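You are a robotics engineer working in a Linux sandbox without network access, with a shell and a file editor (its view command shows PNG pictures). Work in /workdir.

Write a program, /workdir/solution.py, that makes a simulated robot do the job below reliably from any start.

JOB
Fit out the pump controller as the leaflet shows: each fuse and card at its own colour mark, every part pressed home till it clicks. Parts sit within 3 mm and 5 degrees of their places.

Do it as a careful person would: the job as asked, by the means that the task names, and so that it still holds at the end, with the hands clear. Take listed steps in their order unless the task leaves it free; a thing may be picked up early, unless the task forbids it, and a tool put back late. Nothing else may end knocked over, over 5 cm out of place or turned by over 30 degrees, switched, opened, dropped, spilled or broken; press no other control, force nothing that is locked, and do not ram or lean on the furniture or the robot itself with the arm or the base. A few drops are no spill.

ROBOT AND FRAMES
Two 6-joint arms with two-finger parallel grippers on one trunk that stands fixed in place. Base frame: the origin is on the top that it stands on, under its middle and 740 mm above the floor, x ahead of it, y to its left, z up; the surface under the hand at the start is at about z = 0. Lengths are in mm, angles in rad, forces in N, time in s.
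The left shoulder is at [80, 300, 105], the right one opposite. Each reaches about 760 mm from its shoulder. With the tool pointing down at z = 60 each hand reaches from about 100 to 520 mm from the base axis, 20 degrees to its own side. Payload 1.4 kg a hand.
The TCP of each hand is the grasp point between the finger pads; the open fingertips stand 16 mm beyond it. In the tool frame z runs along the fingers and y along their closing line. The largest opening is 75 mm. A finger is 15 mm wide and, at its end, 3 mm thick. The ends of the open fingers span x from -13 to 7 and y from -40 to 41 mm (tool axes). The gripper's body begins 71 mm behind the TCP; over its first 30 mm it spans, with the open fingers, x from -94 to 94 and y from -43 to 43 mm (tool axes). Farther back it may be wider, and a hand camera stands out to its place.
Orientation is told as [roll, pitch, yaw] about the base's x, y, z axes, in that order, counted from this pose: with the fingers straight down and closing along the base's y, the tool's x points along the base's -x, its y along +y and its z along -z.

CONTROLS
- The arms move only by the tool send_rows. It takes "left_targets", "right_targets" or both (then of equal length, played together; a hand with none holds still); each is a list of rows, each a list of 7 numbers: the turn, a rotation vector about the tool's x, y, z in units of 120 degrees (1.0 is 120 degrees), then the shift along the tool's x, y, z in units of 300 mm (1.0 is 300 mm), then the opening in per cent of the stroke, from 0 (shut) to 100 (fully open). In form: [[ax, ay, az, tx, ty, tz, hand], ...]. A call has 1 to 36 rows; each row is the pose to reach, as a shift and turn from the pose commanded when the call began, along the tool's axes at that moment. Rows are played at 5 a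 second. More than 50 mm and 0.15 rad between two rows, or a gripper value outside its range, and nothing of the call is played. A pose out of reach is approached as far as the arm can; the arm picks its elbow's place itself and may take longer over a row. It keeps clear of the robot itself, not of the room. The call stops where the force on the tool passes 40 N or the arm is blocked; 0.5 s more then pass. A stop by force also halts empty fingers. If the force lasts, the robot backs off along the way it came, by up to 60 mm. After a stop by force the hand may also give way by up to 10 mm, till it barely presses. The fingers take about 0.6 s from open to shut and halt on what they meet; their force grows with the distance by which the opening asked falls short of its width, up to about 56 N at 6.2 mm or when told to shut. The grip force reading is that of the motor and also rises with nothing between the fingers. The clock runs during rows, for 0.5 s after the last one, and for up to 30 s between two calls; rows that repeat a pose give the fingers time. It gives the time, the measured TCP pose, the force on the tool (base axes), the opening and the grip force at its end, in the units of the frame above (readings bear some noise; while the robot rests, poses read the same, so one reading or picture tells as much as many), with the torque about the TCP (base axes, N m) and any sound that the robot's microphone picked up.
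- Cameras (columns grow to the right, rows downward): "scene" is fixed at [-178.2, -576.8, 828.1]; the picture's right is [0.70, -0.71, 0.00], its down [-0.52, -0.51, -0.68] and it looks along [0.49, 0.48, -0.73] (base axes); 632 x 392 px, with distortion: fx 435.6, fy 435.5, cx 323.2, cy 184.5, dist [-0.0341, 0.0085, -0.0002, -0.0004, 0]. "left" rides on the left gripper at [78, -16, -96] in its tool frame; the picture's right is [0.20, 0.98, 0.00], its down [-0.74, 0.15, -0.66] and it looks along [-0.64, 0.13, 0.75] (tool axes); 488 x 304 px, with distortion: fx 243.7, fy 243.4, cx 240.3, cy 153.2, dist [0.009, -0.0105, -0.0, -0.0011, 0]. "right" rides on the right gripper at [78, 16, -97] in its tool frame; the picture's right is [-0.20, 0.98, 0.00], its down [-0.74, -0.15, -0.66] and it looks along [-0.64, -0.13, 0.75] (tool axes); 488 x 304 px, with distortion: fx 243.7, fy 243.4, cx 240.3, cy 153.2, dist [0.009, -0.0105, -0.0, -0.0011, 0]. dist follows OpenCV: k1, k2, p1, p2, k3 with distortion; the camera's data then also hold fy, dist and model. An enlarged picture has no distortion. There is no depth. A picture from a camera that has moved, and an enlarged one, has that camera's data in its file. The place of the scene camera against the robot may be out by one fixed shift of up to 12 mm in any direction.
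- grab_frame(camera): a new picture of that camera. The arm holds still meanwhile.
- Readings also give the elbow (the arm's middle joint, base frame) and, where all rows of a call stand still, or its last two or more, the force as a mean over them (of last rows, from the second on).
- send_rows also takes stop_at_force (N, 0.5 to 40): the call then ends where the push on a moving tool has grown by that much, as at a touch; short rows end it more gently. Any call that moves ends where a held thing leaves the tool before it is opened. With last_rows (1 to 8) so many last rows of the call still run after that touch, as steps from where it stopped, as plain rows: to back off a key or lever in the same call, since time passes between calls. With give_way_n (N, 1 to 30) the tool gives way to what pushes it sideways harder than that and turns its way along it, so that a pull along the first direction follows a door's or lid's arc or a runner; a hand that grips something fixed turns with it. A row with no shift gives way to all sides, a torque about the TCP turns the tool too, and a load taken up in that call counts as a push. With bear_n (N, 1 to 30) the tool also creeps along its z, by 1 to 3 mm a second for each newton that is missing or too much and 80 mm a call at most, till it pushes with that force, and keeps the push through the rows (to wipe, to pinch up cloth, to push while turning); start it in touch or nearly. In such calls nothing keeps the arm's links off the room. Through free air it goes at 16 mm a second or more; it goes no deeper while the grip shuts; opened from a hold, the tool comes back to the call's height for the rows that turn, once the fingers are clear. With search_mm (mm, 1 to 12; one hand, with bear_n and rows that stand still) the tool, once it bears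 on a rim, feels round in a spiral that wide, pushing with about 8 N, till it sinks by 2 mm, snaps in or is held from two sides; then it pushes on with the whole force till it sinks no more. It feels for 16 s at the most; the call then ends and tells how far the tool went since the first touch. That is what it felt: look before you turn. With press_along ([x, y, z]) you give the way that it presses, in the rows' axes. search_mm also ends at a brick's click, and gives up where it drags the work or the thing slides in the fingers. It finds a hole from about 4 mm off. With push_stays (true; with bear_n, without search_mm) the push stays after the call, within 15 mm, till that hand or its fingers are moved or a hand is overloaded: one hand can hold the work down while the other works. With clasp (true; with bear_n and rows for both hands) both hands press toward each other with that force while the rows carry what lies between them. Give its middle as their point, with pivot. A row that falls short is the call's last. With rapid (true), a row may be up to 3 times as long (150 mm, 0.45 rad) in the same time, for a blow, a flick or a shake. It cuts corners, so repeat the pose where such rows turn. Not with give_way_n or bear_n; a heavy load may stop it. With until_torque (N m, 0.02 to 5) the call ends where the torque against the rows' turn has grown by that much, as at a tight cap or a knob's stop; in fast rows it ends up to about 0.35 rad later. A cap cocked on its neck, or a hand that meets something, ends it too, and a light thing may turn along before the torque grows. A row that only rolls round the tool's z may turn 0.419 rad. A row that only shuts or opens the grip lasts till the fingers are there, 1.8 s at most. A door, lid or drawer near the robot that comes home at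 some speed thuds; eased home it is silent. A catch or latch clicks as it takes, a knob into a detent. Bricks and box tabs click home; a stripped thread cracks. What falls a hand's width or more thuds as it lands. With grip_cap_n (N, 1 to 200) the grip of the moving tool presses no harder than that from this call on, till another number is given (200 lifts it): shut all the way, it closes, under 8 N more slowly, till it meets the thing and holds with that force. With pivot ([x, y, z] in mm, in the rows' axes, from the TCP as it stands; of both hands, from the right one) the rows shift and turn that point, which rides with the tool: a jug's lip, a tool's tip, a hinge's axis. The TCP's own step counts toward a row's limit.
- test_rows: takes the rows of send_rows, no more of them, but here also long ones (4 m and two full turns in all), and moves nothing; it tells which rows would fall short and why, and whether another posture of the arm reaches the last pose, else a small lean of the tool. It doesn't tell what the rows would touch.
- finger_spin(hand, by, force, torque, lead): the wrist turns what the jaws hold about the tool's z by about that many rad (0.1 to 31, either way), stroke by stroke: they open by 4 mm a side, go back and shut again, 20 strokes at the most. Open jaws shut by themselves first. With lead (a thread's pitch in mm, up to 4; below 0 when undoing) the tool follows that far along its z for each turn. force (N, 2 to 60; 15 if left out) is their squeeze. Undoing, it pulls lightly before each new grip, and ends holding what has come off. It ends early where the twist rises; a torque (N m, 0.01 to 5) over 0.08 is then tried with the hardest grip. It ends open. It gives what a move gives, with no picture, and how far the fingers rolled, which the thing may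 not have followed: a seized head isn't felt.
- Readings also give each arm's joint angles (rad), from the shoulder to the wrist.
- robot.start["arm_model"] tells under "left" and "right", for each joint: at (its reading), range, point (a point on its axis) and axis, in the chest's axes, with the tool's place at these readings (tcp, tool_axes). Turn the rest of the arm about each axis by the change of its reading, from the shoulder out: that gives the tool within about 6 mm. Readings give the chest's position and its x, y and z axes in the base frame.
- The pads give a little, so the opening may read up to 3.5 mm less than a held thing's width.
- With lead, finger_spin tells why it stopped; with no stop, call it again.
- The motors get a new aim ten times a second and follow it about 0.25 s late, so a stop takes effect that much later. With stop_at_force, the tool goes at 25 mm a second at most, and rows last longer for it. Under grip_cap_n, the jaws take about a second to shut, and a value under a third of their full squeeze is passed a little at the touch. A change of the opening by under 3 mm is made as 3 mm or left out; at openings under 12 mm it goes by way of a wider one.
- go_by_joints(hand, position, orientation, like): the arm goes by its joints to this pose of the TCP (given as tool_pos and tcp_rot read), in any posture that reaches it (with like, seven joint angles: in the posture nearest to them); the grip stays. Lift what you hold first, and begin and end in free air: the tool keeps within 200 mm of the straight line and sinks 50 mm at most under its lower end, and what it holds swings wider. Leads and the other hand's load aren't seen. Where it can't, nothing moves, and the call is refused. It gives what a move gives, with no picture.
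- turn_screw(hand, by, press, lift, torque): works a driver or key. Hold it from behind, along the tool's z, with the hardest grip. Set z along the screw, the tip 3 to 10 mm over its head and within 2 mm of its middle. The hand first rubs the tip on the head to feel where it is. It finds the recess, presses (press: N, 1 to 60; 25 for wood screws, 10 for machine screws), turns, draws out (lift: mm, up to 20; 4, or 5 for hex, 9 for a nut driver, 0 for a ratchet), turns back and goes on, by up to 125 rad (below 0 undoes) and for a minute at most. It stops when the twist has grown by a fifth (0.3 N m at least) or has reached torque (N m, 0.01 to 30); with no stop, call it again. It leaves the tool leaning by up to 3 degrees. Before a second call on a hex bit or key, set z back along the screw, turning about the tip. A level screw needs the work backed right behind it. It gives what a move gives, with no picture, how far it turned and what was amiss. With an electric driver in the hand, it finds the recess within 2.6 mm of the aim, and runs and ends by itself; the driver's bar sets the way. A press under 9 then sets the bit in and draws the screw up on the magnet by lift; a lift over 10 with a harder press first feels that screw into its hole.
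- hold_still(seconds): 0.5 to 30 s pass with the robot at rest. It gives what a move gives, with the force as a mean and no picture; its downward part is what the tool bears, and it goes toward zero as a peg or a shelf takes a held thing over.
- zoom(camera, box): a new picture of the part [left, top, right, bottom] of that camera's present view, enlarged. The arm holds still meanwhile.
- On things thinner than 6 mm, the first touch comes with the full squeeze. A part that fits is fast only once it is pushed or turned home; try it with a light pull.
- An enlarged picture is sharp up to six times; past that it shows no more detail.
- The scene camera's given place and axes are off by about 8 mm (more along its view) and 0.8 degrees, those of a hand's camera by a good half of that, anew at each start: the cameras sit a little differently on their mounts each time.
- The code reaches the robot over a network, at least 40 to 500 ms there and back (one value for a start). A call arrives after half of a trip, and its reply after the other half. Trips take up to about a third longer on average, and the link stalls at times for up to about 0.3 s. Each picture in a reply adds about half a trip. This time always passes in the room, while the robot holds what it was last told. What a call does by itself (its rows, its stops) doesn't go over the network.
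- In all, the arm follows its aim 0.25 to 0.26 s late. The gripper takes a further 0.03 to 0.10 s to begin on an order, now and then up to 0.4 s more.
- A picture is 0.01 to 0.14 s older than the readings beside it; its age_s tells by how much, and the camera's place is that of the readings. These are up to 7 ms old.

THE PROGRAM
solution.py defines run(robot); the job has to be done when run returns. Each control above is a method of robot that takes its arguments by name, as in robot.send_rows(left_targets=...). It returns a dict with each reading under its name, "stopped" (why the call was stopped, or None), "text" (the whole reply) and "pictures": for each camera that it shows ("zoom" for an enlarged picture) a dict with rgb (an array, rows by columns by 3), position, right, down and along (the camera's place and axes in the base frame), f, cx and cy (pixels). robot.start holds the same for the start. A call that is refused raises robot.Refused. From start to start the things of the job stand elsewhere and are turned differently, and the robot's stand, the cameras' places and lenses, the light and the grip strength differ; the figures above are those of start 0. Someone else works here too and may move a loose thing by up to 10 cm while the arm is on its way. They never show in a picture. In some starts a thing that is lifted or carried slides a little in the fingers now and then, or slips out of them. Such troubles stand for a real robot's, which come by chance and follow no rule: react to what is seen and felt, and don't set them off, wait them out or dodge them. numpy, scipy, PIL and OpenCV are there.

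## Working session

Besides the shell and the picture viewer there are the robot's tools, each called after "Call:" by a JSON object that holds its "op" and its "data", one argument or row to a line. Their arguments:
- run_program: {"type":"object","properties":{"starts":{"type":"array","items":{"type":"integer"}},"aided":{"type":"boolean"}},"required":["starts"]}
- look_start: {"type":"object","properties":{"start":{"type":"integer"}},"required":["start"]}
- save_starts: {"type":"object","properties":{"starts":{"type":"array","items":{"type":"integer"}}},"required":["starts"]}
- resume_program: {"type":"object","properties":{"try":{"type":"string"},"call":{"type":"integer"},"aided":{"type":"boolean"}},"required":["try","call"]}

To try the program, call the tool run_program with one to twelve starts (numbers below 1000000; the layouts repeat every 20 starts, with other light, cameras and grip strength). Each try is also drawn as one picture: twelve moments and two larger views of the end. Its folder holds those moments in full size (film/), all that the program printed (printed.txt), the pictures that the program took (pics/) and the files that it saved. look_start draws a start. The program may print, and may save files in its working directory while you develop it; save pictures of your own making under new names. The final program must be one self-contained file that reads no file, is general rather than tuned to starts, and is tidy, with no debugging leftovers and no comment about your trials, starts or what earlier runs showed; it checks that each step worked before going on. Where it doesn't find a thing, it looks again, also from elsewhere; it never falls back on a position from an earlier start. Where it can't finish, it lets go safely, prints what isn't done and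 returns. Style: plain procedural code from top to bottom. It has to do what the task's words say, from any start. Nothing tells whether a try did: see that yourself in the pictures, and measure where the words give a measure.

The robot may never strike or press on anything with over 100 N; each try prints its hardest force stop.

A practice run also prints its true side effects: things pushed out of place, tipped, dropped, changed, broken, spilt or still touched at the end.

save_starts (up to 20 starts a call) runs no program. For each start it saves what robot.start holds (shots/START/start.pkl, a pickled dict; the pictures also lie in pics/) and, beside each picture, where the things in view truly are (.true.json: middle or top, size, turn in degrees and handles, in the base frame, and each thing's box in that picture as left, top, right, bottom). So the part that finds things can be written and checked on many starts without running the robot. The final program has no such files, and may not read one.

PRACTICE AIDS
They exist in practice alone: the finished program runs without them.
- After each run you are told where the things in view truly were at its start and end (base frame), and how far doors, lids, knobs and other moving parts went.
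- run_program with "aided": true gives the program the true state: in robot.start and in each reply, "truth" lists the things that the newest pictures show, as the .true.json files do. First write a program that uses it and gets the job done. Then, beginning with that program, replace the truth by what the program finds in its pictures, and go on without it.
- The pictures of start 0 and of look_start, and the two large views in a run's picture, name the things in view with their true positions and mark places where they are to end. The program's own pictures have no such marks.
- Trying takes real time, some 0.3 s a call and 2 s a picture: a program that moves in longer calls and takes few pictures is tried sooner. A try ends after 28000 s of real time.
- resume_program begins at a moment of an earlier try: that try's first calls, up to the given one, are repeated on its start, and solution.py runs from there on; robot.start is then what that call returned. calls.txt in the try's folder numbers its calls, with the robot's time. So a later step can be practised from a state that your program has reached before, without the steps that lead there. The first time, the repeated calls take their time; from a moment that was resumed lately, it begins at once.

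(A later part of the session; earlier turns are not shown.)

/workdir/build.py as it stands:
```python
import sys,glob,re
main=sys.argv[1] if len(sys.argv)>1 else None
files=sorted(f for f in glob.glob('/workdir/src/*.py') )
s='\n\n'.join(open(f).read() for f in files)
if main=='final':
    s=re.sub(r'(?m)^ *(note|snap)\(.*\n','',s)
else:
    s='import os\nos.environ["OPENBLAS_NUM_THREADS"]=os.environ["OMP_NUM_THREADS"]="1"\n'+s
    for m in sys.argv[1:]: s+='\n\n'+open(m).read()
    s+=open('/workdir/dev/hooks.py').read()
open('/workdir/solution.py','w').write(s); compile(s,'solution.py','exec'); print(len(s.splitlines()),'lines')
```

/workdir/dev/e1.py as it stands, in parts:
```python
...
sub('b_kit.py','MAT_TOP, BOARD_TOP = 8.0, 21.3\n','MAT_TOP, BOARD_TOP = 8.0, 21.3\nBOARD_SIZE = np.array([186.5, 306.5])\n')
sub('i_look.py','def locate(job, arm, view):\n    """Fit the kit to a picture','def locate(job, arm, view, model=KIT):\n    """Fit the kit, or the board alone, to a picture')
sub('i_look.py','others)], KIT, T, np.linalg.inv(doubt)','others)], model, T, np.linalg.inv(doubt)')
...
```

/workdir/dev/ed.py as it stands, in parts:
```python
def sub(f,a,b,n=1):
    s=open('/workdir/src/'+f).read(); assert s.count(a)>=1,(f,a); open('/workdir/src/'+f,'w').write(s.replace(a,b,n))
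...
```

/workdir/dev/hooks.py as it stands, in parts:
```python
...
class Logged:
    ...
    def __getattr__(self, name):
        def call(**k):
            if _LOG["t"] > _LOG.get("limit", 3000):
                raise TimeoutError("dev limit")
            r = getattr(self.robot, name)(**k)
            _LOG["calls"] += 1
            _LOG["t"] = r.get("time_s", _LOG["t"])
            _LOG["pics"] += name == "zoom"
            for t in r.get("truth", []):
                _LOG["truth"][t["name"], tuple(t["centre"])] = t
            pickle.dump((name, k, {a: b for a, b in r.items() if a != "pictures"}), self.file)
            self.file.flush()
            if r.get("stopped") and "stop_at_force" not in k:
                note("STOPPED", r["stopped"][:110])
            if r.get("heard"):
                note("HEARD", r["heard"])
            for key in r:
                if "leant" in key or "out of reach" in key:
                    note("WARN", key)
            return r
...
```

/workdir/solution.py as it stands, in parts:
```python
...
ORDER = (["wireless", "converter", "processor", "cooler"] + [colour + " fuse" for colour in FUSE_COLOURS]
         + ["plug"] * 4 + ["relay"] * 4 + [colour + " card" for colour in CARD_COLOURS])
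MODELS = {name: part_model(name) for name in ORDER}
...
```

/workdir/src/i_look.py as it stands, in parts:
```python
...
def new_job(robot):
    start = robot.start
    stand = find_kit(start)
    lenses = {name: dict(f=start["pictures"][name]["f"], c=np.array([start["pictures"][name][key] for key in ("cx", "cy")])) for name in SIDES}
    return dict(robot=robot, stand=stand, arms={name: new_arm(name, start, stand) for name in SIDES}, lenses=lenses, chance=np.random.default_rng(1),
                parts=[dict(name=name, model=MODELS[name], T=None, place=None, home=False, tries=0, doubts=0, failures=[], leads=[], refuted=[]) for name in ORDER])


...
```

```bash
cd /workdir && cat src/n_seat.py src/h_move.py
```

```text
# ---------------------------------------------------------------- pressing home

STIFFNESS, FLEX = np.array([80, 80, 80, 10, 10, 10]), 0.05
PUSHES = 0, 4, 9, 14, 19, 25, 31
ASIDES = (0, 0), (0, 0), (1.1, 0), (-1.1, 0), (0, 1.1), (0, -1.1)


def pin_tips(model):
    """The outermost tips of a part's pins, in its own frame."""
    pins = model["lo"][:, 2] < -1
    low, high = model["lo"][pins].min(0), model["hi"][pins].max(0)
    return np.array([(x, y, low[2]) for x in (low[0], high[0]) for y in (low[1], high[1])])


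def call_watcher(job, arm, seat):
    """Bring the other arm to where its camera sees the held part's pins from the side. True if it is there."""
    watcher, part = other_arm(job, arm), arm["part"]
    model, T, tool = part["model"], part_pose(job, part), tool_pose(arm)
    things = [(KIT, np.eye(4)), (hand_mask(round(arm["width"]), 1.0), tool), (LINK_MASKS[3], tool), (LINK_MASKS[4], tool)] + other_parts(job, part)
    own = unit((T[:3, 3] - apply(tool, arm["mount"][:3, 3])) * (1, 1, 0))
    cost = 3 * (SIGHT_LINES @ own) ** 2 - 1.5 * SIGHT_LINES[:, 2] - 7 * shown_shares(things, model, T, model["skin"])
    ways = np.array([arm["q"], posture(arm, shift(0, 0, 45) @ tool), posture(arm, shift(0, 0, -25) @ tool)])
    tried = 0
    for _, q, way in viewpoints(job, T[:3, 3], {watcher["name"]: cost})[:60]:
        hidden = np.linalg.norm(balls(arm, arm["q"])[:12] - T[:3, 3] + way * np.arange(60, 201, 20)[:, None, None], axis=2) < BALL_RADII[:12] + 10
        if tried < 3 and not hidden.any() and path_gap(arm, dict(watcher, q=q, width=0, opening=0), ways).min() > min(8, path_gap(arm, dict(watcher, q=tucked(0)), ways).min() - 0.1):
            tried += 1
            if travel(job, watcher, q, 0):
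                note("watcher", way, way @ own)
                return True
    return False


def watch(job, arm, seat):
    """Mend the held part's pose by the other hand's picture of it and its socket."""
    part = arm["part"]
    model, T = part["model"], part_pose(job, part)
    view = photograph(job, other_arm(job, arm), T[:3, 3], span_of(model) + 30, [part])
    fit = track(view, model, T, arm["hand_doubt"] + doubt_of(0.4, 0.6))
    snap("watch", view, model, fit["seen"])
    note("watched", view["fixed"], fit["support"], fit["colour"], fit["count"], departure(T, fit["T"], pin_tips(model).mean(0)) / ([DEG] * 3 + [1] * 3))
    if view["fixed"] and outlined(fit):
        arm["in_hand"] = inverse(tool_pose(arm)) @ fit["T"]


def land(job, arm, target):
    """Bring the held part down to a pose from just above, again and again till a picture shows its pins closely enough there."""
    tips = pin_tips(arm["part"]["model"])
    for count in range(10):
        now = tool_pose(arm) @ arm["in_hand"]
        step = departure(now, target, tips.mean(0))
        aim = nudge(now, step * (1 if count == 0 or np.linalg.norm(step[3:]) > 2 else 0.65), tips.mean(0)) @ inverse(arm["in_hand"])
        path = [tool_pose(arm) @ pose(place=tool_pose(arm)[2, :3] * max(0, 5 + step[5]))] + [shift(0, 0, height) @ aim for height in (6, 5, 3, 1.3, 0)]
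        if send(job, arm, inverse(forward(arm["q"])) @ forward(np.array([posture(arm, T) for T in path])))["stopped"] or arm["part"] is None:
            return False
        for slack in (0.7, 0):
            if not slack:
                glance(job, arm, target[:3, 3], 110)
            miss = apply(tool_pose(arm) @ arm["in_hand"], tips) - apply(target, tips)
            note("land", slack, miss.mean(0), np.linalg.norm(miss[:, :2], axis=1).max())
            if np.linalg.norm(miss[:, :2], axis=1).max() > 0.55 + 0.06 * count + slack or miss[:, 2].mean() > 1.8 + slack:
                break
        else:
            break
    return True


def press(job, arm, point, level, rim):
    """Press a point of the tool straight down to a level, harder and harder till the part at hand clicks, and take the load off.

    Each joint's aim is set beyond it by what it yields under the force, so that the tool neither tilts nor drifts. It gives up
    early if the point stays over the rim's height. Returns how high over the level the point is left."""
    joints, axes, T = linkage(arm["q"])
    yields = np.cross(axes, joints - apply(T, point))[:, 2] / 1000 / STIFFNESS
    start, aim, part = tool_pose(arm), arm["q"], job["at_hand"]
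    first = apply(start, point)[2] - level

    def height(force):
        return apply(tool_pose(arm, arm["q"] - FLEX * force * yields), point)[2] - level

    def aim_at(goal):
        nonlocal aim
        aims = np.linspace(aim, goal, max(5, int(np.abs(goal - aim).max() / 0.015)))
        reply, aim = send(job, arm, inverse(forward(aim)) @ forward(np.r_[aims[1:], aims[-1:]])), goal
        note("aimed", reply.get(arm["name"] + "_contact_force"), np.kron(np.eye(2), start[:3, :3]) @ departure(start, tool_pose(arm), point) / ([DEG] * 3 + [1] * 3))
        return not reply["stopped"]

    low = first
    for force in PUSHES:
        ahead = posture(arm, shift(0, 0, max(low - 4, -1) - first) @ start)
        going = aim_at(ahead + force * yields)
        low = height(force)
        note("stage", force, low)
        if not going or part["latched"] or force > 15 and low > rim:
            break
    if going and aim_at(ahead + (force + 3 * part["latched"]) * yields) and aim_at(ahead + 3 * yields):
        aim_at(arm["q"])
    else:
        send(job, arm, [shift(-start[2, :3] * depth) for depth in (2, 4, 6, 8, 10)], stop_at_force=2)
    return height(0)


def seat_error(job, arm, part, seat):
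    """A part's departure from its seat as a hand's camera shows it, or None if it does not show there."""
    model = part["model"]
    view = photograph(job, arm, apply(seat, model["middle"]), span_of(model) + 30, [part])
    fit = follow_part(view, model, seat @ shift(0, 0, 0.5), np.diag(np.square([2 * DEG, 2 * DEG, DEG, 0.4, 0.4, 2])), doubt_of(4, 3))
    note("seated?", part["name"], fit["support"], fit["colour"], departure(seat, fit["T"], np.zeros(3)) / ([DEG] * 3 + [1] * 3))
    return departure(seat, fit["T"], np.zeros(3)) if made_out(fit) else None


def insert(job, part, step):
    """Press the held part into its socket and let go of it. False if it is still held, or lost."""
    arm, seat, model = step["arm"], step["seat"], part["model"]
    length = -model["lo"][:, 2].min()
    if not travel(job, arm, posture(arm, shift(0, 0, length + 18) @ seat @ inverse(arm["in_hand"]))):
        note("no way to the seat")
        return False
    glance(job, arm, seat[:3, 3], 130)
    for attempt, aside in enumerate(ASIDES):
        planned = arm["in_hand"]
        if not look_in_hand(job, arm, 1) or gap(planned, arm["in_hand"])[1] > 12:
            return False
        for above in (12, 5):
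            glide(job, arm, shift(0, 0, length + above) @ seat @ inverse(arm["in_hand"]))
        glance(job, arm, seat[:3, 3], 110)
        if arm["part"] is part and call_watcher(job, arm, seat) and arm["part"] is part:
            watch(job, arm, seat)
        if arm["part"] is None or not land(job, arm, shift(*aside, length - 0.3) @ seat):
            return False
        park(job, other_arm(job, arm))
        part["latched"] = False
        height = press(job, arm, arm["in_hand"][:3, 3], seat[2, 3], length - 2)
        if not part["latched"] and height < length - 3:
            height = press(job, arm, arm["in_hand"][:3, 3], seat[2, 3], length - 2)
        note("PUSH", part["name"], attempt, part["latched"], height, departure(seat, tool_pose(arm) @ arm["in_hand"], np.zeros(3)) / ([DEG] * 3 + [1] * 3), aside)
        if arm["part"] is None:
            return False
        if part["latched"] or height < length - 3 and look_in_hand(job, arm, 2) and stands_in(model, part_pose(job, part), seat):
            let_go(job, arm, LET_GO_BY)
            error = seat_error(job, arm, part, seat)
            part["home"] = part["latched"] and error is not None and error[5] < 2.6
            part["T"] = seat if part["home"] or error is None else nudge(seat, error, np.zeros(3))
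            return True
        for _ in range(3):
            height = (tool_pose(arm) @ arm["in_hand"])[2, 3] - seat[2, 3]
            if height < length + 4:
                rise(job, arm, length + 9 - height)
    return False


def stands_in(model, T, seat):
    """Whether a part with this pose has its pins in a socket."""
    errors = [departure(seat @ twin, T, np.zeros(3)) for twin in model["twins"]]
    return any(np.linalg.norm(error[:3]) < 9 * DEG and np.linalg.norm(error[3:5]) < 2 and error[5] < -model["lo"][:, 2].min() - 1.5 for error in errors)


def press_top(job, part, seat):
    """Press a part that stands in its socket home with the shut fingertips."""
    top = apply(seat, part["model"]["hi"][:, 2].max() * EZ)
    leans = [(0, 0)] + [(lean, way) for lean in (15, 28) for way in range(0, 360, 45)]
    tools = np.array([pose(turn(lean * DEG * turn(way * DEG * EZ) @ EX) @ turn(yaw * DEG * EZ) @ DOWN, top) @ shift(-1.5, 0, -16)
                      for lean, way in leans for yaw in range(0, 360, 30)])
    room = elbow_room(surroundings(job, part, top), shift(0, 0, -1) @ tools, np.zeros(len(tools)), np.zeros(len(tools)))
    costs = {name: reach_costs(arm, tools, shift(0, 0, 30) @ tools) + 20 * (1 + tools[:, 2, 2]) + ROOM_COST[room] for name, arm in job["arms"].items()}
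    arm = job["arms"][min(costs, key=lambda name: costs[name].min())]
    tool = tools[costs[arm["name"]].argmin()]
    park(job, other_arm(job, arm))
    if not np.isfinite(costs[arm["name"]].min()) or not travel(job, arm, posture(arm, shift(0, 0, 30) @ tool), 0):
        return
    glance(job, arm, top, 130)
    for above in (14, 8, 4, 2):
        glide(job, arm, shift(0, 0, above + max(part["T"][2, 3] - seat[2, 3], 0)) @ tool)
    point = apply(inverse(tool), top)
    was_latched, part["latched"] = part["latched"], False
    press(job, arm, point, top[2], np.inf)
    height = apply(tool_pose(arm), point) - top
    rise(job, arm, 50)
    error = seat_error(job, arm, part, seat)
    note("pressed top", part["latched"], height)
    part["latched"] |= was_latched
    down = part["tries"] > 3 and height[2] < 1.5 and np.linalg.norm(height[:2]) < 5
    part["home"] = error is not None and (part["latched"] and error[5] < 2.6 or down and error[5] < 1.5)
    part["T"] = seat if part["home"] or error is None else nudge(seat, error, np.zeros(3))
# ---------------------------------------------------------------- moving

def other_arm(job, arm):
    return job["arms"]["right" if arm["name"] == "left" else "left"]


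def send(job, arm, steps, opening=None, **options):
    """Play poses that are given in the tool's present axes. A part that has left the fingers counts as lost.

    A snap tells that the part at hand has clicked home, a pop that it has come out again."""
    if opening is not None:
        arm["opening"] = float(np.clip(opening, 0, FULL_OPENING))
    steps = np.array(steps)
    rows = np.c_[turn_vector(steps) / (120 * DEG), steps[:, :3, 3] / 300, np.full(len(steps), arm["opening"] * 100 / FULL_OPENING)]
    try:
        reply = job["robot"].send_rows(**{arm["name"] + "_targets": rows.tolist()}, **options)
    except job["robot"].Refused as refusal:
        note("REFUSED", refusal)
        return dict(stopped=str(refusal))
    for each in job["arms"].values():
        take_reading(each, reply)
        if each["part"] is not None and each["width"] < 0.3:
            note("LOST", each["part"]["name"], tool_pose(each)[:3, 3])
            each["part"].update(T=None, place=apply(tool_pose(each) @ each["in_hand"], each["part"]["model"]["middle"]))
            each["part"] = None
    for sound in re.findall("snap|pop", reply.get("heard") or ""):
        job["at_hand"]["latched"] = sound == "snap"
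    return dict(reply, stopped=reply["stopped"] or "would meet" in reply["text"])


def set_fingers(job, arm, opening):
    send(job, arm, [np.eye(4)] * 2, opening)


def follow(job, arm, path, opening=None, pace=1.0):
    """Run through closely spaced postures, easing in and out. True if it was stopped."""
    poses = forward(path)
    steps = inverse(poses[:-1]) @ poses[1:]
    cost = np.maximum(np.linalg.norm(steps[:, :3, 3], axis=1) / 44, np.linalg.norm(turn_vector(steps), axis=1) / 0.132) / pace
    clock = np.r_[0, np.cumsum(cost + 1e-6)]
    strides = np.r_[0.5, np.ones(int(np.ceil(max(clock[-1] - 1.3, 0)))), 0.55, 0.25]
    moments = np.cumsum(strides) * clock[-1] / strides.sum()
    poses = forward(np.stack([np.interp(moments, clock, angles) for angles in path.T], 1))
    origin = forward(arm["q"])
    for chunk in np.array_split(poses, (len(poses) - 1) // 36 + 1):
        reply = send(job, arm, inverse(origin) @ chunk, opening)
        origin = chunk[-1]
        if reply["stopped"]:
            return True
    return False


def travel(job, arm, goal, opening=None):
    """Go to a posture over everything on the bench; the other arm makes way if it has to."""
    other = other_arm(job, arm)
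    for attempt in range(3):
        path = None if attempt and other["part"] is None else route(arm, other, goal)
        if path is None:
            if other["part"] is None:
                park(job, other, goal) or park(job, other)
            path = route(arm, other, goal)
        if path is None:
            return False
        if not follow(job, arm, path, opening) and np.abs(arm["q"] - goal).max() < 0.1:
            return True
    return False


def park(job, arm, wanted=None):
    """Tuck an arm in, clear of a posture that the other arm wants to take."""
    other = other_arm(job, arm)
    for goal in parking_places(arm):
        if wanted is not None and arms_gap(other, np.array([wanted, raised(other, wanted)]), arm, goal).min() < 9:
            continue
        if np.abs(goal - arm["q"]).max() < 0.05:
            return True
        path = route(arm, other, goal)
        if path is not None:
            return not follow(job, arm, path)
    return False


def line(start, end, count):
    step = inverse(start) @ end
    spin, tip = turn_vector(step), apply(step, TIP) - TIP
    return np.array([nudge(start, np.r_[spin, tip] * share, TIP) for share in np.linspace(0, 1, count)])


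def glide(job, arm, T, opening=None, pace=0.3):
    """Move the fingertips straight to a pose."""
    path = np.array([posture(arm, step) for step in line(tool_pose(arm), T, 7)])
    return follow(job, arm, np.clip(path, LOWEST - 0.012, HIGHEST + 0.012), opening, pace)


def creep(job, arm, goal, backs):
    """Come to a pose along the tool's axis in short glides, each of which mends the last. False if something is in the way."""
    for back in backs + (0, 0):
        if glide(job, arm, goal @ shift(0, 0, -back)):
            return False
        miss = departure(goal, tool_pose(arm), TIP)[3:]
        if back == 0 and np.abs(miss).max() < 1.3:
            break
    note("crept", miss)
    return np.linalg.norm(miss) < 3.5


def rise(job, arm, height):
    """Go straight up, or inward too where the arm is at full stretch. False if something holds the hand back."""
    goal = shift(0, 0, height) @ tool_pose(arm)
    inward = unit((arm["base"] - goal)[:3, 3] * (1, 1, 0))
    goal = next((T for T in (shift(inward * mm) @ goal for mm in range(0, 60, 3)) if joint_room(posture(arm, T)) > 0), goal)
    for _ in range(2):
        if not glide(job, arm, goal, pace=0.25):
            break
    return goal[2, 3] - tool_pose(arm)[2, 3] < 5 + height / 4
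```

```bash
cd /workdir && cat src/m_work.py
```

```text
# ---------------------------------------------------------------- taking up, handing over and putting down

def span_of(model):
    return np.linalg.norm(model["size"]) * 1.05 + 8


def doubt_of(angle, distance):
    return np.linalg.inv(information(angle, distance))


def follow_part(view, model, T, doubt, wider):
    """Track a part; if that fails or it has gone far, try with more doubt."""
    fit = track(view, model, T, doubt)
    step = departure(T, fit["seen"], model["middle"])
    if fit["support"] < 0.38 or fit["colour"] < 0.8 or step @ np.linalg.solve(doubt, step) > 9:
        second = track(view, model, T, wider)
        if second["score"] > fit["score"] - 0.03 * abs(fit["score"]):
            fit = second
    snap("track", view, model, fit["seen"])
    return fit


def made_out(fit):
    return fit["count"] > 10 and (fit["support"] > 0.42 and fit["colour"] > -1.2 or fit["support"] > 0.22 and fit["colour"] > 0.2)


def outlined(fit):
    """For a part that is known to be in a hand, where the light may spoil its colours, a good outline will do."""
    return made_out(fit) or fit["count"] > 10 and fit["support"] > 0.48


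def clamped(arm):
    """The held part's pose in the tool's frame, laid flat between the pads."""
    T, axis, contact = arm["in_hand"], arm["closing"], arm["contact"]
    T = about(apply(T, contact), np.cross(T[:3, axis] * np.sign(T[1, axis]), EY)) @ T
    return shift(0, -apply(T, contact)[1], 0) @ T


def grip(job, arm, part, T, step):
    """Shut the fingers on a part that has this pose; if they catch on something wider, once more a little less deep.

    False, with the fingers open again, if the width tells of a miss."""
    opening = arm["opening"]
    for last in (False, True):
        tool = tool_pose(arm)
        set_fingers(job, arm, 0)
        note("shut", arm["width"], step["width"])
        excess = arm["width"] + 0.8 - step["width"]
        if arm["width"] > 0.3 and abs(excess) < 1.7:
            arm.update(part=part, in_hand=inverse(tool) @ T, closing=np.abs(step["T"][:3, 1]).argmax(), contact=step["contact"], held_width=arm["width"])
            arm["in_hand"] = clamped(arm)
            return True
        set_fingers(job, arm, opening)
        if last or excess < 0 or not creep(job, arm, T @ step["T"] @ shift(0, 0, -1.3), (7,)):
            return False


def look_in_hand(job, arm, slack):
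    """Measure how a part sits in the hand, where it may have slid by about so many mm. False if it is gone or cannot be made out."""
    part = arm["part"]
    if part is None:
        return False
    model, arm["in_hand"] = part["model"], clamped(arm)
    T, to_part = part_pose(job, part), np.kron(np.eye(2), arm["in_hand"][:3, :3].T)
    view = photograph(job, arm, apply(T, model["middle"]), span_of(model) + 2 * slack, [part], fix=False)
    doubts = [to_part @ np.diag(np.square([1.2 * DEG, 3.5 * mm * DEG, 1.2 * DEG, mm, 0.5, mm])) @ to_part.T for mm in (slack, 4)]
    fit = follow_part(view, model, T, *doubts)
    note("in hand", fit["support"], fit["colour"], fit["count"], to_part.T @ departure(T, fit["T"], model["middle"]) / ([DEG] * 3 + [1] * 3), arm["width"] - arm["held_width"])
    arm.update(in_hand=inverse(tool_pose(arm)) @ fit["T"], hand_doubt=fit["doubt"])
    return (outlined(fit) or fit["count"] <= 10) and abs(arm["width"] - arm["held_width"]) < 2.5


def blame(part, task, step):
    part["failures"].append((task, step["arm"]["name"], step["T"]))


def work_loose(job, arm):
    """Rock a held part that sticks, pulling a little harder each time. False, with the fingers open, if it stays."""
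    low, up = tool_pose(arm)[2, 3], tool_pose(arm)[2, :3]
    for _ in range(8):
        send(job, arm, [pose(turn(angle * DEG * EX), 6 * up) for angle in (4, 8, 8, 0, -8, -8, 0, 8, 8, 0, -8, -8, 0)])
        note("rocked", tool_pose(arm)[2, 3] - low)
        if arm["part"] is None or tool_pose(arm)[2, 3] > low + 20:
            return True
    let_go(job, arm, 12)
    return False


def pick(job, part, step):
    """Take a part up. A last look from just above tells whether it still lies as it did."""
    arm, model = step["arm"], part["model"]
    park(job, other_arm(job, arm))
    if not travel(job, arm, posture(arm, part["T"] @ step["T"] @ shift(0, 0, -STAND_OFF)), step["width"] + 6 + step["room"]):
        note("no way to pick")
        blame(part, "pick", step)
        return False
    before = part["T"]
    view = photograph(job, arm, part["place"], span_of(model) + 35, [part])
    fit = follow_part(view, model, before, doubt_of(2, 1.2 if view["fixed"] else 2.5), doubt_of(7, 4))
    note("before pick", fit["support"], fit["colour"], departure(before, fit["T"], model["middle"]) / ([DEG] * 3 + [1] * 3))
    if not made_out(fit) or fit["colour"] < -0.35:
        part["doubts"] += 1
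        if part["doubts"] > 1:
            blame(part, "pick", step)
        return False
    settle(part, fit["T"], view["camera"][:3, 3])
    goal = part["T"] @ step["T"]
    distance, angle = gap(before, part["T"], model["middle"])
    if distance > 6 or angle > 10:
        return False
    tips = apply(goal, hand_points(step["width"])[HAND_SKIN[:, 2] > 10])
    clearance = (tips[:, 2] - ground(tips)).min()
    goal = shift(0, 0, -0.6 - min(clearance, 0) if -3 < clearance < 1.5 else 0) @ goal
    note("pick", arm["name"], step["room"], clearance, goal[:3, 2], goal[:3, 3])
    held = creep(job, arm, goal, (26, 14, 6)) and grip(job, arm, part, part["T"], step)
    if not rise(job, arm, 40) and held:
        held = work_loose(job, arm)
    if not held:
        blame(part, "pick", step)
    return held


def hand_over(job, part, giving, taking):
    """Pass a part to the other hand. False if the giver still has it, or nobody."""
    giver, taker, model = giving["arm"], taking["arm"], part["model"]
    planned = giver["in_hand"]
    if not (travel(job, giver, posture(giver, taking["meeting"] @ inverse(planned))) and look_in_hand(job, giver, 1)):
        return False
    if max(np.divide(gap(inverse(planned), inverse(giver["in_hand"]), TIP), (2.2, 6))) > 1:
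        return False
    goal = part_pose(job, part) @ taking["T"]
    if not travel(job, taker, posture(taker, goal @ shift(0, 0, -STAND_OFF - 22)), taking["width"] + OPEN_BY) or giver["part"] is None:
        note("no way to take")
        blame(part, "take", taking)
        return False
    T, held = part_pose(job, part), False
    glide(job, taker, T @ taking["T"] @ shift(0, 0, -STAND_OFF))
    view = photograph(job, taker, apply(T, model["middle"]), span_of(model) + 18, [part], fix=False)
    fit = follow_part(view, model, T, giver["hand_doubt"] + doubt_of(1.2, 2), doubt_of(4, 4.5))
    note("to take", fit["support"], fit["colour"], fit["count"], np.kron(np.eye(2), T[:3, :3]) @ departure(T, fit["T"], model["middle"]) / ([DEG] * 3 + [1] * 3))
    if outlined(fit):
        giver_was = tool_pose(giver)
        if creep(job, taker, fit["T"] @ taking["T"], (26, 14, 6)) and giver["part"] is part:
            note("giver pushed", *gap(giver_was, tool_pose(giver), TIP))
            held = grip(job, taker, part, tool_pose(giver) @ inverse(giver_was) @ fit["T"], taking)
    leaver = giver if held else taker
    if held:
        giver["part"] = None
        set_fingers(job, giver, giver["held_width"] + 0.8 + OPEN_BY)
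    else:
        blame(part, "take", taking)
    glide(job, leaver, tool_pose(leaver) @ shift(0, 0, -STAND_OFF - 22), pace=0.2)
    park(job, leaver)
    return held


def put_down(job, arm):
    """Lay the held part on a free place, on one of its faces if the hand allows."""
    part, spots = arm["part"], bench_spots() * (1, 1, 0)
    model, size = part["model"], np.linalg.norm(part["model"]["size"]) / 2
    raised_boxes = some(GROUND, GROUND["hi"][:, 2] > MAT_TOP + 1)
    free = box_gap(spots[:, None] + 10 * EZ, raised_boxes["lo"], raised_boxes["hi"]).min(1)
    for other, T in other_parts(job, part):
        free = np.minimum(free, np.linalg.norm(spots[:, None, :2] - apply(T, other["skin"])[:, :2], axis=2).min(1))
    rim = np.abs(box_gap(spots + 4 * EZ, GROUND["lo"][0] - 1e3 * EZ, GROUND["hi"][0] + 1e3 * EZ))
    out = np.linalg.norm(spots - arm["base"][:3, 3], axis=1)
    cost = 3 * np.exp(np.minimum((size + 5 - np.minimum(free, rim + 12)) / 10, 9)) + np.abs(out - 310) / 60 + np.abs(spots[:, 1]) / 400
    cost += 1.5 * (ground(spots) < 1) + 3 * np.exp((-225 - spots[:, 0]) / 30)
    turns = [facing(side * axis).T for axis in np.eye(3) for side in (1, -1)] + [DOWN @ arm["in_hand"][:3, :3]]
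    options = []
    for spot, (k, R), yaw in itertools.product(np.argsort(cost)[:8], enumerate(turns), range(0, 360, 30)):
        T = pose(turn(yaw * DEG * EZ) @ R, spots[spot]) @ shift(-model["middle"])
        tool = T @ inverse(arm["in_hand"])
        floor, lowest = ground(spots[spot:spot + 1])[0], lowest_point(arm, tool)
        drop = apply(T, model["skin"])[:, 2].min() - lowest
        if tool[2, 2] < -0.6:
            options.append((cost[spot] + drop / 3 + 2 * (1 + tool[2, 2]) + (k == 6), shift(0, 0, floor - lowest + 0.5) @ tool))
    tools = np.array([tool for _, tool in options])
    costs = np.array([cost for cost, _ in options]) + solo_costs(job, arm, tools, shift(0, 0, 35) @ tools)
    for i in np.argsort(costs)[:15:3]:
        if arm["part"] is part and np.isfinite(costs[i]) and travel(job, arm, posture(arm, shift(0, 0, 25) @ tools[i])):
            glance(job, arm)
            glide(job, arm, shift(0, 0, 8) @ tools[i])
            glide(job, arm, tools[i])
            let_go(job, arm, 12)
            note("put down", part["name"], part["place"], i)
            return True
    return arm["part"] is None


def let_go(job, arm, by):
    part = arm["part"]
    if part is not None:
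        T = part_pose(job, part)
        part.update(T=T, place=apply(T, part["model"]["middle"]))
        arm["part"] = None
    set_fingers(job, arm, arm["held_width"] + 0.8 + by)
    rise(job, arm, 45)


def shove(job, part):
    """Push a lying part away from whatever leaves no room for the fingers. False if there is no way to."""
    middle, points = part["place"], apply(part["T"], part["model"]["skin"])
    heights = surroundings(job, part, middle)

    def crowding(move, radii):
        i, j = np.clip(points[:, :2] + move[:2] - heights["corner"] + 0.5, 0, 2 * RELIEF_SPAN).astype(int).T
        return np.mean([heights["layers"][radius, i, j] > points[:, 2] + 1 for radius in radii])

    tools, moves, costs = [], [], []
    for angle, lean, side in itertools.product(range(0, 360, 15), (0, 20, -20), (0, 180)):
        way = turn(angle * DEG * EZ) @ EX
        faced = points[np.abs((points - middle) @ np.cross(EZ, way)) < 7] - middle
        tip = (middle + way * ((faced @ way).min() - 6)) * (1, 1, 0)
        tip[2] = max(ground(tip + way * np.arange(0, 12.0, 2)[:, None]).max() + 1.2, points[:, 2].min() + 1) + 0.1 * abs(lean)
        if tip[2] > middle[2] + faced[:, 2].max() - 1.8:
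            continue
        axes = turn(lean * DEG * way) @ turn((angle + 90 + side) * DEG * EZ) @ DOWN
        askew = 1 - np.abs(way @ part["T"][:3, :3]).max()
        for length in (8, 14, 21, 30):
            if crowding(way * length, [0]) > crowding(0 * way, [0]) + 0.01 or crowding(way * length / 2, [0]) > crowding(0 * way, [0]) + 0.01:
                break
            tools.append(pose(axes, tip) @ shift(-1.5, 0, -16))
            moves.append(way * (length + 4))
            costs.append(20 * crowding(way * length, range(2, 15, 3)) + length / 40 + abs(lean) / 40 + 2 * askew)
    if not tools:
        return False
    tools, moves, shut = np.array(tools), np.array(moves), np.zeros(len(tools))
    ends = [np.array([shift(move * share) @ tool for move, tool in zip(moves, tools)]) for share in (0, 0.35, 0.7, 1)]
    costs = np.array(costs) + ROOM_COST[np.min([elbow_room(heights, end, shut, shut) for end in ends], 0)] + job["chance"].uniform(0, 0.4, len(tools))
    costs = {name: costs + solo_costs(job, arm, tools, shift(0, 0, STAND_OFF) @ tools) + reach_costs(arm, ends[-1], tools) for name, arm in job["arms"].items()}
    arm = job["arms"][min(costs, key=lambda name: costs[name].min())]
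    best = costs[arm["name"]].argmin()
    note("shove", part["name"], arm["name"], costs[arm["name"]][best], moves[best], tools[best][:3, 2])
    if not np.isfinite(costs[arm["name"]][best]):
        return False
    park(job, other_arm(job, arm))
    if not travel(job, arm, posture(arm, tools[best] @ shift(0, 0, -STAND_OFF)), 0):
        return False
    glance(job, arm, middle, 110)
    if creep(job, arm, tools[best], (26, 14, 6)):
        start = tool_pose(arm)
        path = np.array([posture(arm, shift(moves[best] * share) @ start) for share in np.linspace(0, 1, 9)[1:]])
        send(job, arm, inverse(forward(arm["q"])) @ forward(path), stop_at_force=8)
        gone = (tool_pose(arm) - start)[:3, 3] @ unit(moves[best])
        part["T"] = shift(unit(moves[best]) * max(gone - 3, 0)) @ part["T"]
        note("shoved", gone)
    rise(job, arm, 40)
    return True
```

```bash
cd /workdir/dev && cat > e5.py <<'EOF'
from ed import *
sub('i_look.py','''lenses=lenses, chance=np.random.default_rng(1),
                parts=[dict(name=name, model=MODELS[name], T=None, place=None, home=False, tries=0, doubts=0, failures=[], leads=[], refuted=[]) for name in ORDER])''','''lenses=lenses,
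                chance=np.random.default_rng(1), parts=parts, at_hand={})''')
sub('i_look.py','''    return dict(robot=robot, stand=stand,''','''    parts = [dict(name=name, model=MODELS[name], T=None, place=None, latched=False, home=False, tries=0, doubts=0, failures=[], leads=[], refuted=[])
             for name in ORDER]
    return dict(robot=robot, stand=stand,''')
sub('n_seat.py','3 * part["latched"]','3 * bool(part["latched"])')
sub('n_seat.py','was_latched, part["latched"] = part["latched"], False','was_latched, part["latched"] = part["latched"], None')
sub('n_seat.py','''    part["latched"] |= was_latched
''','''    if part["latched"] is None:
        part["latched"] = was_latched
''')
EOF
cat ed.py; python e5.py; cd ..; sed -i 's/_LOG.get("limit", 3000)/_LOG.get("limit", 4500)/' dev/hooks.py; python build.py; python -m pyflakes solution.py 2>&1 | head; cat src/l_plan.py
```

```text
def sub(f,a,b,n=1):
    s=open('/workdir/src/'+f).read(); assert s.count(a)>=1,(f,a); open('/workdir/src/'+f,'w').write(s.replace(a,b,n))
def swap(f,name,new):
    import re
    s=open('/workdir/src/'+f).read(); m=re.search(r'(?ms)^def '+name+r'\(.*?(?=^\S|\Z)',s); assert m,name
    open('/workdir/src/'+f,'w').write(s[:m.start()]+new.strip('\n')+('\n\n\n' if m.end()<len(s) and new.strip() else '\n' if new.strip() else '')+s[m.end():])
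2665 lines
python3.13: No module named pyflakes
# ---------------------------------------------------------------- planning
# A plan is a chain of grasps by alternate arms: the first takes the part up, the last presses it home.

STAND_OFF, OPEN_BY, LET_GO_BY = 30.0, 9.0, 5.0
ROOM_COST = np.array([2.5, 1.1, 0.5, 0.2, 0.05, 0, np.inf])
FOOT = solid(block("hidden", 0, 0, 80, 204, 0, 10) + block("hidden", 0, 0, 70, 70, 0, 50))


def holder_of(job, part):
    return next((arm for arm in job["arms"].values() if arm["part"] is part), None)


def surroundings(job, part, place):
    feet = [(FOOT, job["stand"] @ arm["foot"]) for arm in job["arms"].values()]
    return relief([(KIT, np.eye(4)), (STAND_MASK, job["stand"])] + feet + other_parts(job, part), place)


def reach_costs(arm, tools, before):
    """How awkward it is for an arm to come to tool poses from others; infinite where it cannot."""
    q = posture(arm, tools)
    room, cost = joint_room(q), np.full(len(q), np.inf)
    room[room > 0.04] = np.minimum(room[room > 0.04], joint_room(posture(arm, before[room > 0.04])) + 0.03)
    ok = room > 0.04
    free, own = room_gap(arm, q[ok]) - 8, own_gap(arm, q[ok]) - 8
    cost[ok] = np.where((free > 0) & (own > 0), 0.04 / room[ok] + np.exp(-np.abs(free) / 8) + 4 * np.exp(-np.abs(own) / 14), np.inf)
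    return cost


def solo_costs(job, arm, tools, before):
    """The same for an arm that comes down from travelling height, while the other one is tucked in as well as it can be."""
    cost, other = reach_costs(arm, tools, before), other_arm(job, arm)
    ok = np.flatnonzero(np.isfinite(cost))
    q = np.clip(posture(arm, np.array([tools[ok], shift(0, 0, 65) @ tools[ok]])), LOWEST, HIGHEST)
    apart = room_gap(arm, q[1]) + 9
    near = np.linalg.norm(tools[ok, :2, 3] - other["base"][:2, 3], axis=1) < 260
    apart[near] = np.minimum(apart[near], np.max([arms_gap(arm, q[:, near], other, place).min(0) for place in parking_places(other)], 0))
    cost[ok] += np.where(apart > 12, np.exp(-np.abs(apart - 12) / 12), np.inf)
    return cost


def grudge(part, hand, table, task):
    """The cost of grasps like those that have failed at a task before."""
    return sum(1.5 * (name == hand and failed_at == task) * (np.einsum("nij,ij->n", table["T"][:, :3, :3], T[:3, :3]) > 2.75)
               for failed_at, name, T in part["failures"])


def with_room(heights, table, tools, costs, open_by):
    """Add to the arms' costs what the lack of room round the hand is worth."""
    ok = np.isfinite(np.min(list(costs.values()), 0))
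    room = np.full(len(ok), -1)
    room[ok] = elbow_room(heights, tools[ok], table["width"][ok], table["width"][ok] + open_by)
    return {name: cost + ROOM_COST[room] for name, cost in costs.items()}, room


def pick_stages(job, part, table):
    """For each arm: the grasps with which it can take up a lying part, with their costs."""
    table = some(table, table["T"][:, :3, 2] @ part["T"][2, :3] < -0.62)
    tools = part["T"] @ table["T"]
    own = (np.arccos(np.clip(-tools[:, 2, 2], -1, 1)) / (40 * DEG)) ** 2 + 2.5 * (1 - table["firm"])
    costs = {name: own + solo_costs(job, arm, tools, tools @ shift(0, 0, -STAND_OFF)) + grudge(part, name, table, "pick")
             for name, arm in job["arms"].items()}
    costs, room = with_room(surroundings(job, part, apply(part["T"], part["model"]["middle"])), table, tools, costs, 6)
    return {name: some(dict(table, cost=cost, room=room), np.isfinite(cost)) for name, cost in costs.items()}


def seat_stages(job, part, seat, heights, table, margin):
    """For each arm: the grasps with which it can press a part home, with their costs and the seats that go with them."""
    table = some(table, table["T"][:, 2, 2] < -0.75)
    aside = np.linalg.norm(np.cross(table["contact"] * (1, 1, 0), table["T"][:, :3, 1]), axis=1)
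    own = (np.arccos(np.clip(-table["T"][:, 2, 2], -1, 1)) / (24 * DEG)) ** 2 + 3.5 * (1 - table["firm"]) + (aside / 5) ** 2
    own[table["firm"] < 0.25] = np.inf
    far = {name: (max(np.linalg.norm((seat - arm["base"])[:2, 3]) - 440, 0) / 55) ** 2 for name, arm in job["arms"].items()}
    found, twins = [], seat @ np.array(part["model"]["twins"])
    for twin in twins:
        tools = twin @ table["T"]
        costs = {name: own + far[name] + solo_costs(job, arm, tools, shift(0, 0, 25) @ tools) + grudge(part, name, table, "seat")
                 for name, arm in job["arms"].items()}
        found.append(with_room(heights, table, shift(0, 0, -margin) @ tools, costs, LET_GO_BY)[0])
    costs = {name: np.array([each[name] for each in found]) for name in SIDES}
    return {name: some(dict(table, cost=cost.min(0), seat=twins[cost.argmin(0)]), np.isfinite(cost.min(0))) for name, cost in costs.items()}


def meeting_costs(first, second, middle, barred):
    """For each pair of grasps: how awkward it is for two hands to hold a part with them at once."""
    relative = np.float32(inverse(second["T"])[None] @ first["T"][:, None])
    ok = (relative[..., 2, 2] < 0.6) & (relative[..., 2, 2] > -0.9)
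    for R in barred:
        ok &= np.einsum("abij,ij->ab", relative[..., :3, :3], R) < 2.85
    i, j = np.nonzero(ok)
    clear = np.full(len(i), 9.0)
    for near, far in ((0, 8), (8, 16), (16, 35), (35, 999)):
        chosen = (HAND_DISTANCE >= near) & (HAND_DISTANCE < far)
        for swapped in (False, True):
            widths = (first["width"][i, None], second["width"][j, None])[::-1 if swapped else 1]
            sweep = (widths[0] + OPEN_BY * (HAND_SKIN[chosen, 1] != 0))[..., None].astype(np.float32)
            points = apply(inverse(relative[i, j]) if swapped else relative[i, j], HAND_SKIN[chosen] + HAND_SPREAD[chosen] * sweep / 2)
            gaps = (hand_gap if far > 35 else finger_gap)(points, widths[1], widths[1] + OPEN_BY)
            clear = np.minimum(clear, (gaps - 0.06 * HAND_DISTANCE[chosen]).min(1))
            i, j, clear = i[clear > 0.8], j[clear > 0.8], clear[clear > 0.8]
    bodies = np.linalg.norm(apply(relative[i, j], HAND_BALLS[1:8])[:, :, None] - HAND_BALLS[1:8], axis=-1) - BALL_RADII[12:19, None] - BALL_RADII[12:19]
    clear = np.minimum(clear, (bodies.min((1, 2)) - 18) / 2)
    i, j, clear = i[clear > 0.8], j[clear > 0.8], clear[clear > 0.8]
    eyes = second["T"][j, :3] @ (78, 0, -96 - STAND_OFF, 1)
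    sight = apply(inverse(first["T"][i]), middle + unit(eyes - middle)[:, None] * np.array([[12], [25], [50], [85]]))
    hidden = hand_gap(sight, first["width"][i, None], first["width"][i, None]).min(1) < 2
    costs = np.full(ok.shape, np.inf)
    costs[i, j] = 1 + 3 * np.exp((0.8 - clear) / 1.3) + 0.8 * hidden + np.minimum(relative[i, j, 2, 2], 0) ** 2
    return costs


def meeting_place(job, holds, middle):
    """A pose of the part in the air at which two arms can hold it with their grasps, or None."""
    chance, best = job["chance"], None
    for count in (9000, 400):
        P = np.tile(np.eye(4), (count, 1, 1))
        if best is None:
            P[:, :3, :3] = Rotation.from_quat(chance.normal(size=(count, 4))).as_matrix()
            P[:, :3, 3] = apply(job["stand"], chance.uniform((160, -110, 95), (300, 110, 220), (count, 3)))
        else:
            P[1:, :3, :3] = Rotation.from_rotvec(chance.normal(0, 0.15, (count - 1, 3))).as_matrix()
            P[1:, :3, 3] = chance.normal(0, 18, (count - 1, 3))
            P = best @ P
        cost = P[:, 2, 3] / 90 + np.maximum(P[:, 0, 3] + 130, 0) / 80 + np.maximum(-170 - P[:, 0, 3], 0) / 20
        for arm, grasp in holds:
            tools = P @ shift(-middle) @ grasp["T"]
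            cost = cost + 2 * reach_costs(arm, tools, tools @ shift(0, 0, -STAND_OFF - 25))
            low = (tools[:, 2, :3] @ hand_points(grasp["width"] + OPEN_BY).T).min(1) + tools[:, 2, 3]
            keep = np.isfinite(cost) & (np.minimum(low, P[:, 2, 3] - 15) > TRAVEL_HEIGHT + 4)
            P, cost = P[keep], cost[keep]
        apart = arms_gap(*(item for arm, grasp in holds for item in (arm, posture(arm, P @ shift(-middle) @ grasp["T"]))))
        if not (apart > 8).any():
            return None
        best = P[np.where(apart > 8, cost + np.exp(-np.abs(apart - 8) / 8), np.inf).argmin()]
    return best @ shift(-middle)


def cheapest_chain(stages, picks, middle, barred):
    """The cheapest way through some of the grasps of each stage."""
    total, links = stages[0][1]["cost"][picks[0]], []
    for k in range(1, len(stages)):
        live = np.flatnonzero(np.isfinite(total))
        if len(live) == 0:
            return np.inf, None
        costs = meeting_costs(some(stages[k - 1][1], picks[k - 1][live]), some(stages[k][1], picks[k]), middle, barred[stages[k][0]])
        costs += total[live, None]
        links.append(live[costs.argmin(0)])
        total = costs.min(0) + stages[k][1]["cost"][picks[k]]
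    chain = [total.argmin()]
    for link in links[::-1]:
        chain.insert(0, link[chain[0]])
    return total.min(), [pick[i] for pick, i in zip(picks, chain)]


def find_chain(job, stages, middle, limit):
    """A cheap chain through the stages whose handovers the arms can reach, as its cost and steps; None if over the limit."""
    def drawn(table, count):
        return np.argsort(table["cost"] - 0.8 * job["chance"].gumbel(size=len(table["cost"])))[:count]

    barred = {name: [] for name in SIDES}
    for _ in range(5):
        picks = [drawn(table, 70 if k in (0, len(stages) - 1) else 700 // len(stages)) for k, (_, table) in enumerate(stages)]
        cost, chain = cheapest_chain(stages, picks, middle, barred)
        if not np.isfinite(cost):
            continue
        for k in list(range(len(stages)))[::-1] * 2:
            picks = [np.r_[i, drawn(table, 1200 if n == k else 2)] for n, (i, (_, table)) in enumerate(zip(chain, stages))]
            cost, chain = cheapest_chain(stages, picks, middle, barred)
        if cost > limit:
            return None
        steps = [dict(some(table, i), arm=job["arms"][name]) for (name, table), i in zip(stages, chain)]
        for giver, taker in zip(steps, steps[1:]):
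            taker["meeting"] = meeting_place(job, [(giver["arm"], giver), (taker["arm"], taker)], middle)
            if taker["meeting"] is None:
                barred[taker["arm"]["name"]].append((inverse(taker["T"]) @ giver["T"])[:3, :3])
                break
        else:
            return cost, steps
    return None


def make_plan(job, part, seat):
    """The cheapest chain of grasps from where a part lies or is held to its seat, or None."""
    model, holder = part["model"], holder_of(job, part)
    table, heights = grasps(model["kind"]), surroundings(job, part, seat[:3, 3])
    ends = seat_stages(job, part, seat, heights, table, 1.2)
    between = dict(table, cost=2.5 * (1 - table["firm"]))
    starts = {holder["name"]: dict(held_grasp(holder), cost=np.zeros(1))} if holder else pick_stages(job, part, table)
    best = np.inf, None
    for (name, start), (margin, extra) in itertools.product(starts.items(), ((0, 0), (-1.5, 4)) if holder else ((1.2, 0),)):
        direct = seat_stages(job, part, seat, heights, dict(start, first=start["cost"] + extra), margin)[name]
        if len(direct["cost"]) and (direct["cost"] + direct["first"]).min() < best[0]:
            i = (direct["cost"] + direct["first"]).argmin()
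            best = direct["cost"][i] + direct["first"][i], [dict(some(direct, i), arm=job["arms"][name])]
    for handovers, (name, start) in itertools.product((1, 2, 3), starts.items()):
        names = [name, other_arm(job, job["arms"][name])["name"]] * 2
        takers = zip(names[1:], [between] * (handovers - 1) + [ends[names[handovers]]])
        stages = [(name, start)] + [(taker, dict(each, cost=each["cost"] + grudge(part, taker, each, "take"))) for taker, each in takers]
        if all(len(table["cost"]) for _, table in stages) and sum(table["cost"].min() for _, table in stages) + 1.6 * handovers < best[0]:
            best = find_chain(job, stages, model["middle"], best[0]) or best
    note("plan", part["name"], best[0], *[(step["arm"]["name"], "xyz"[np.abs(step["T"][:3, 1]).argmax()], round(float(step["firm"]), 2), round(float(step["cost"]), 1)) for step in best[1] or []])
    return best[1]


def any_pick(job, part):
    """The easiest way to take a part up, wherever it may lead; None if there is none."""
    steps = [dict(some(table, table["cost"].argmin()), arm=job["arms"][name])
             for name, table in pick_stages(job, part, grasps(part["model"]["kind"])).items() if len(table["cost"])]
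    return min(steps, key=lambda step: step["cost"], default=None)
```

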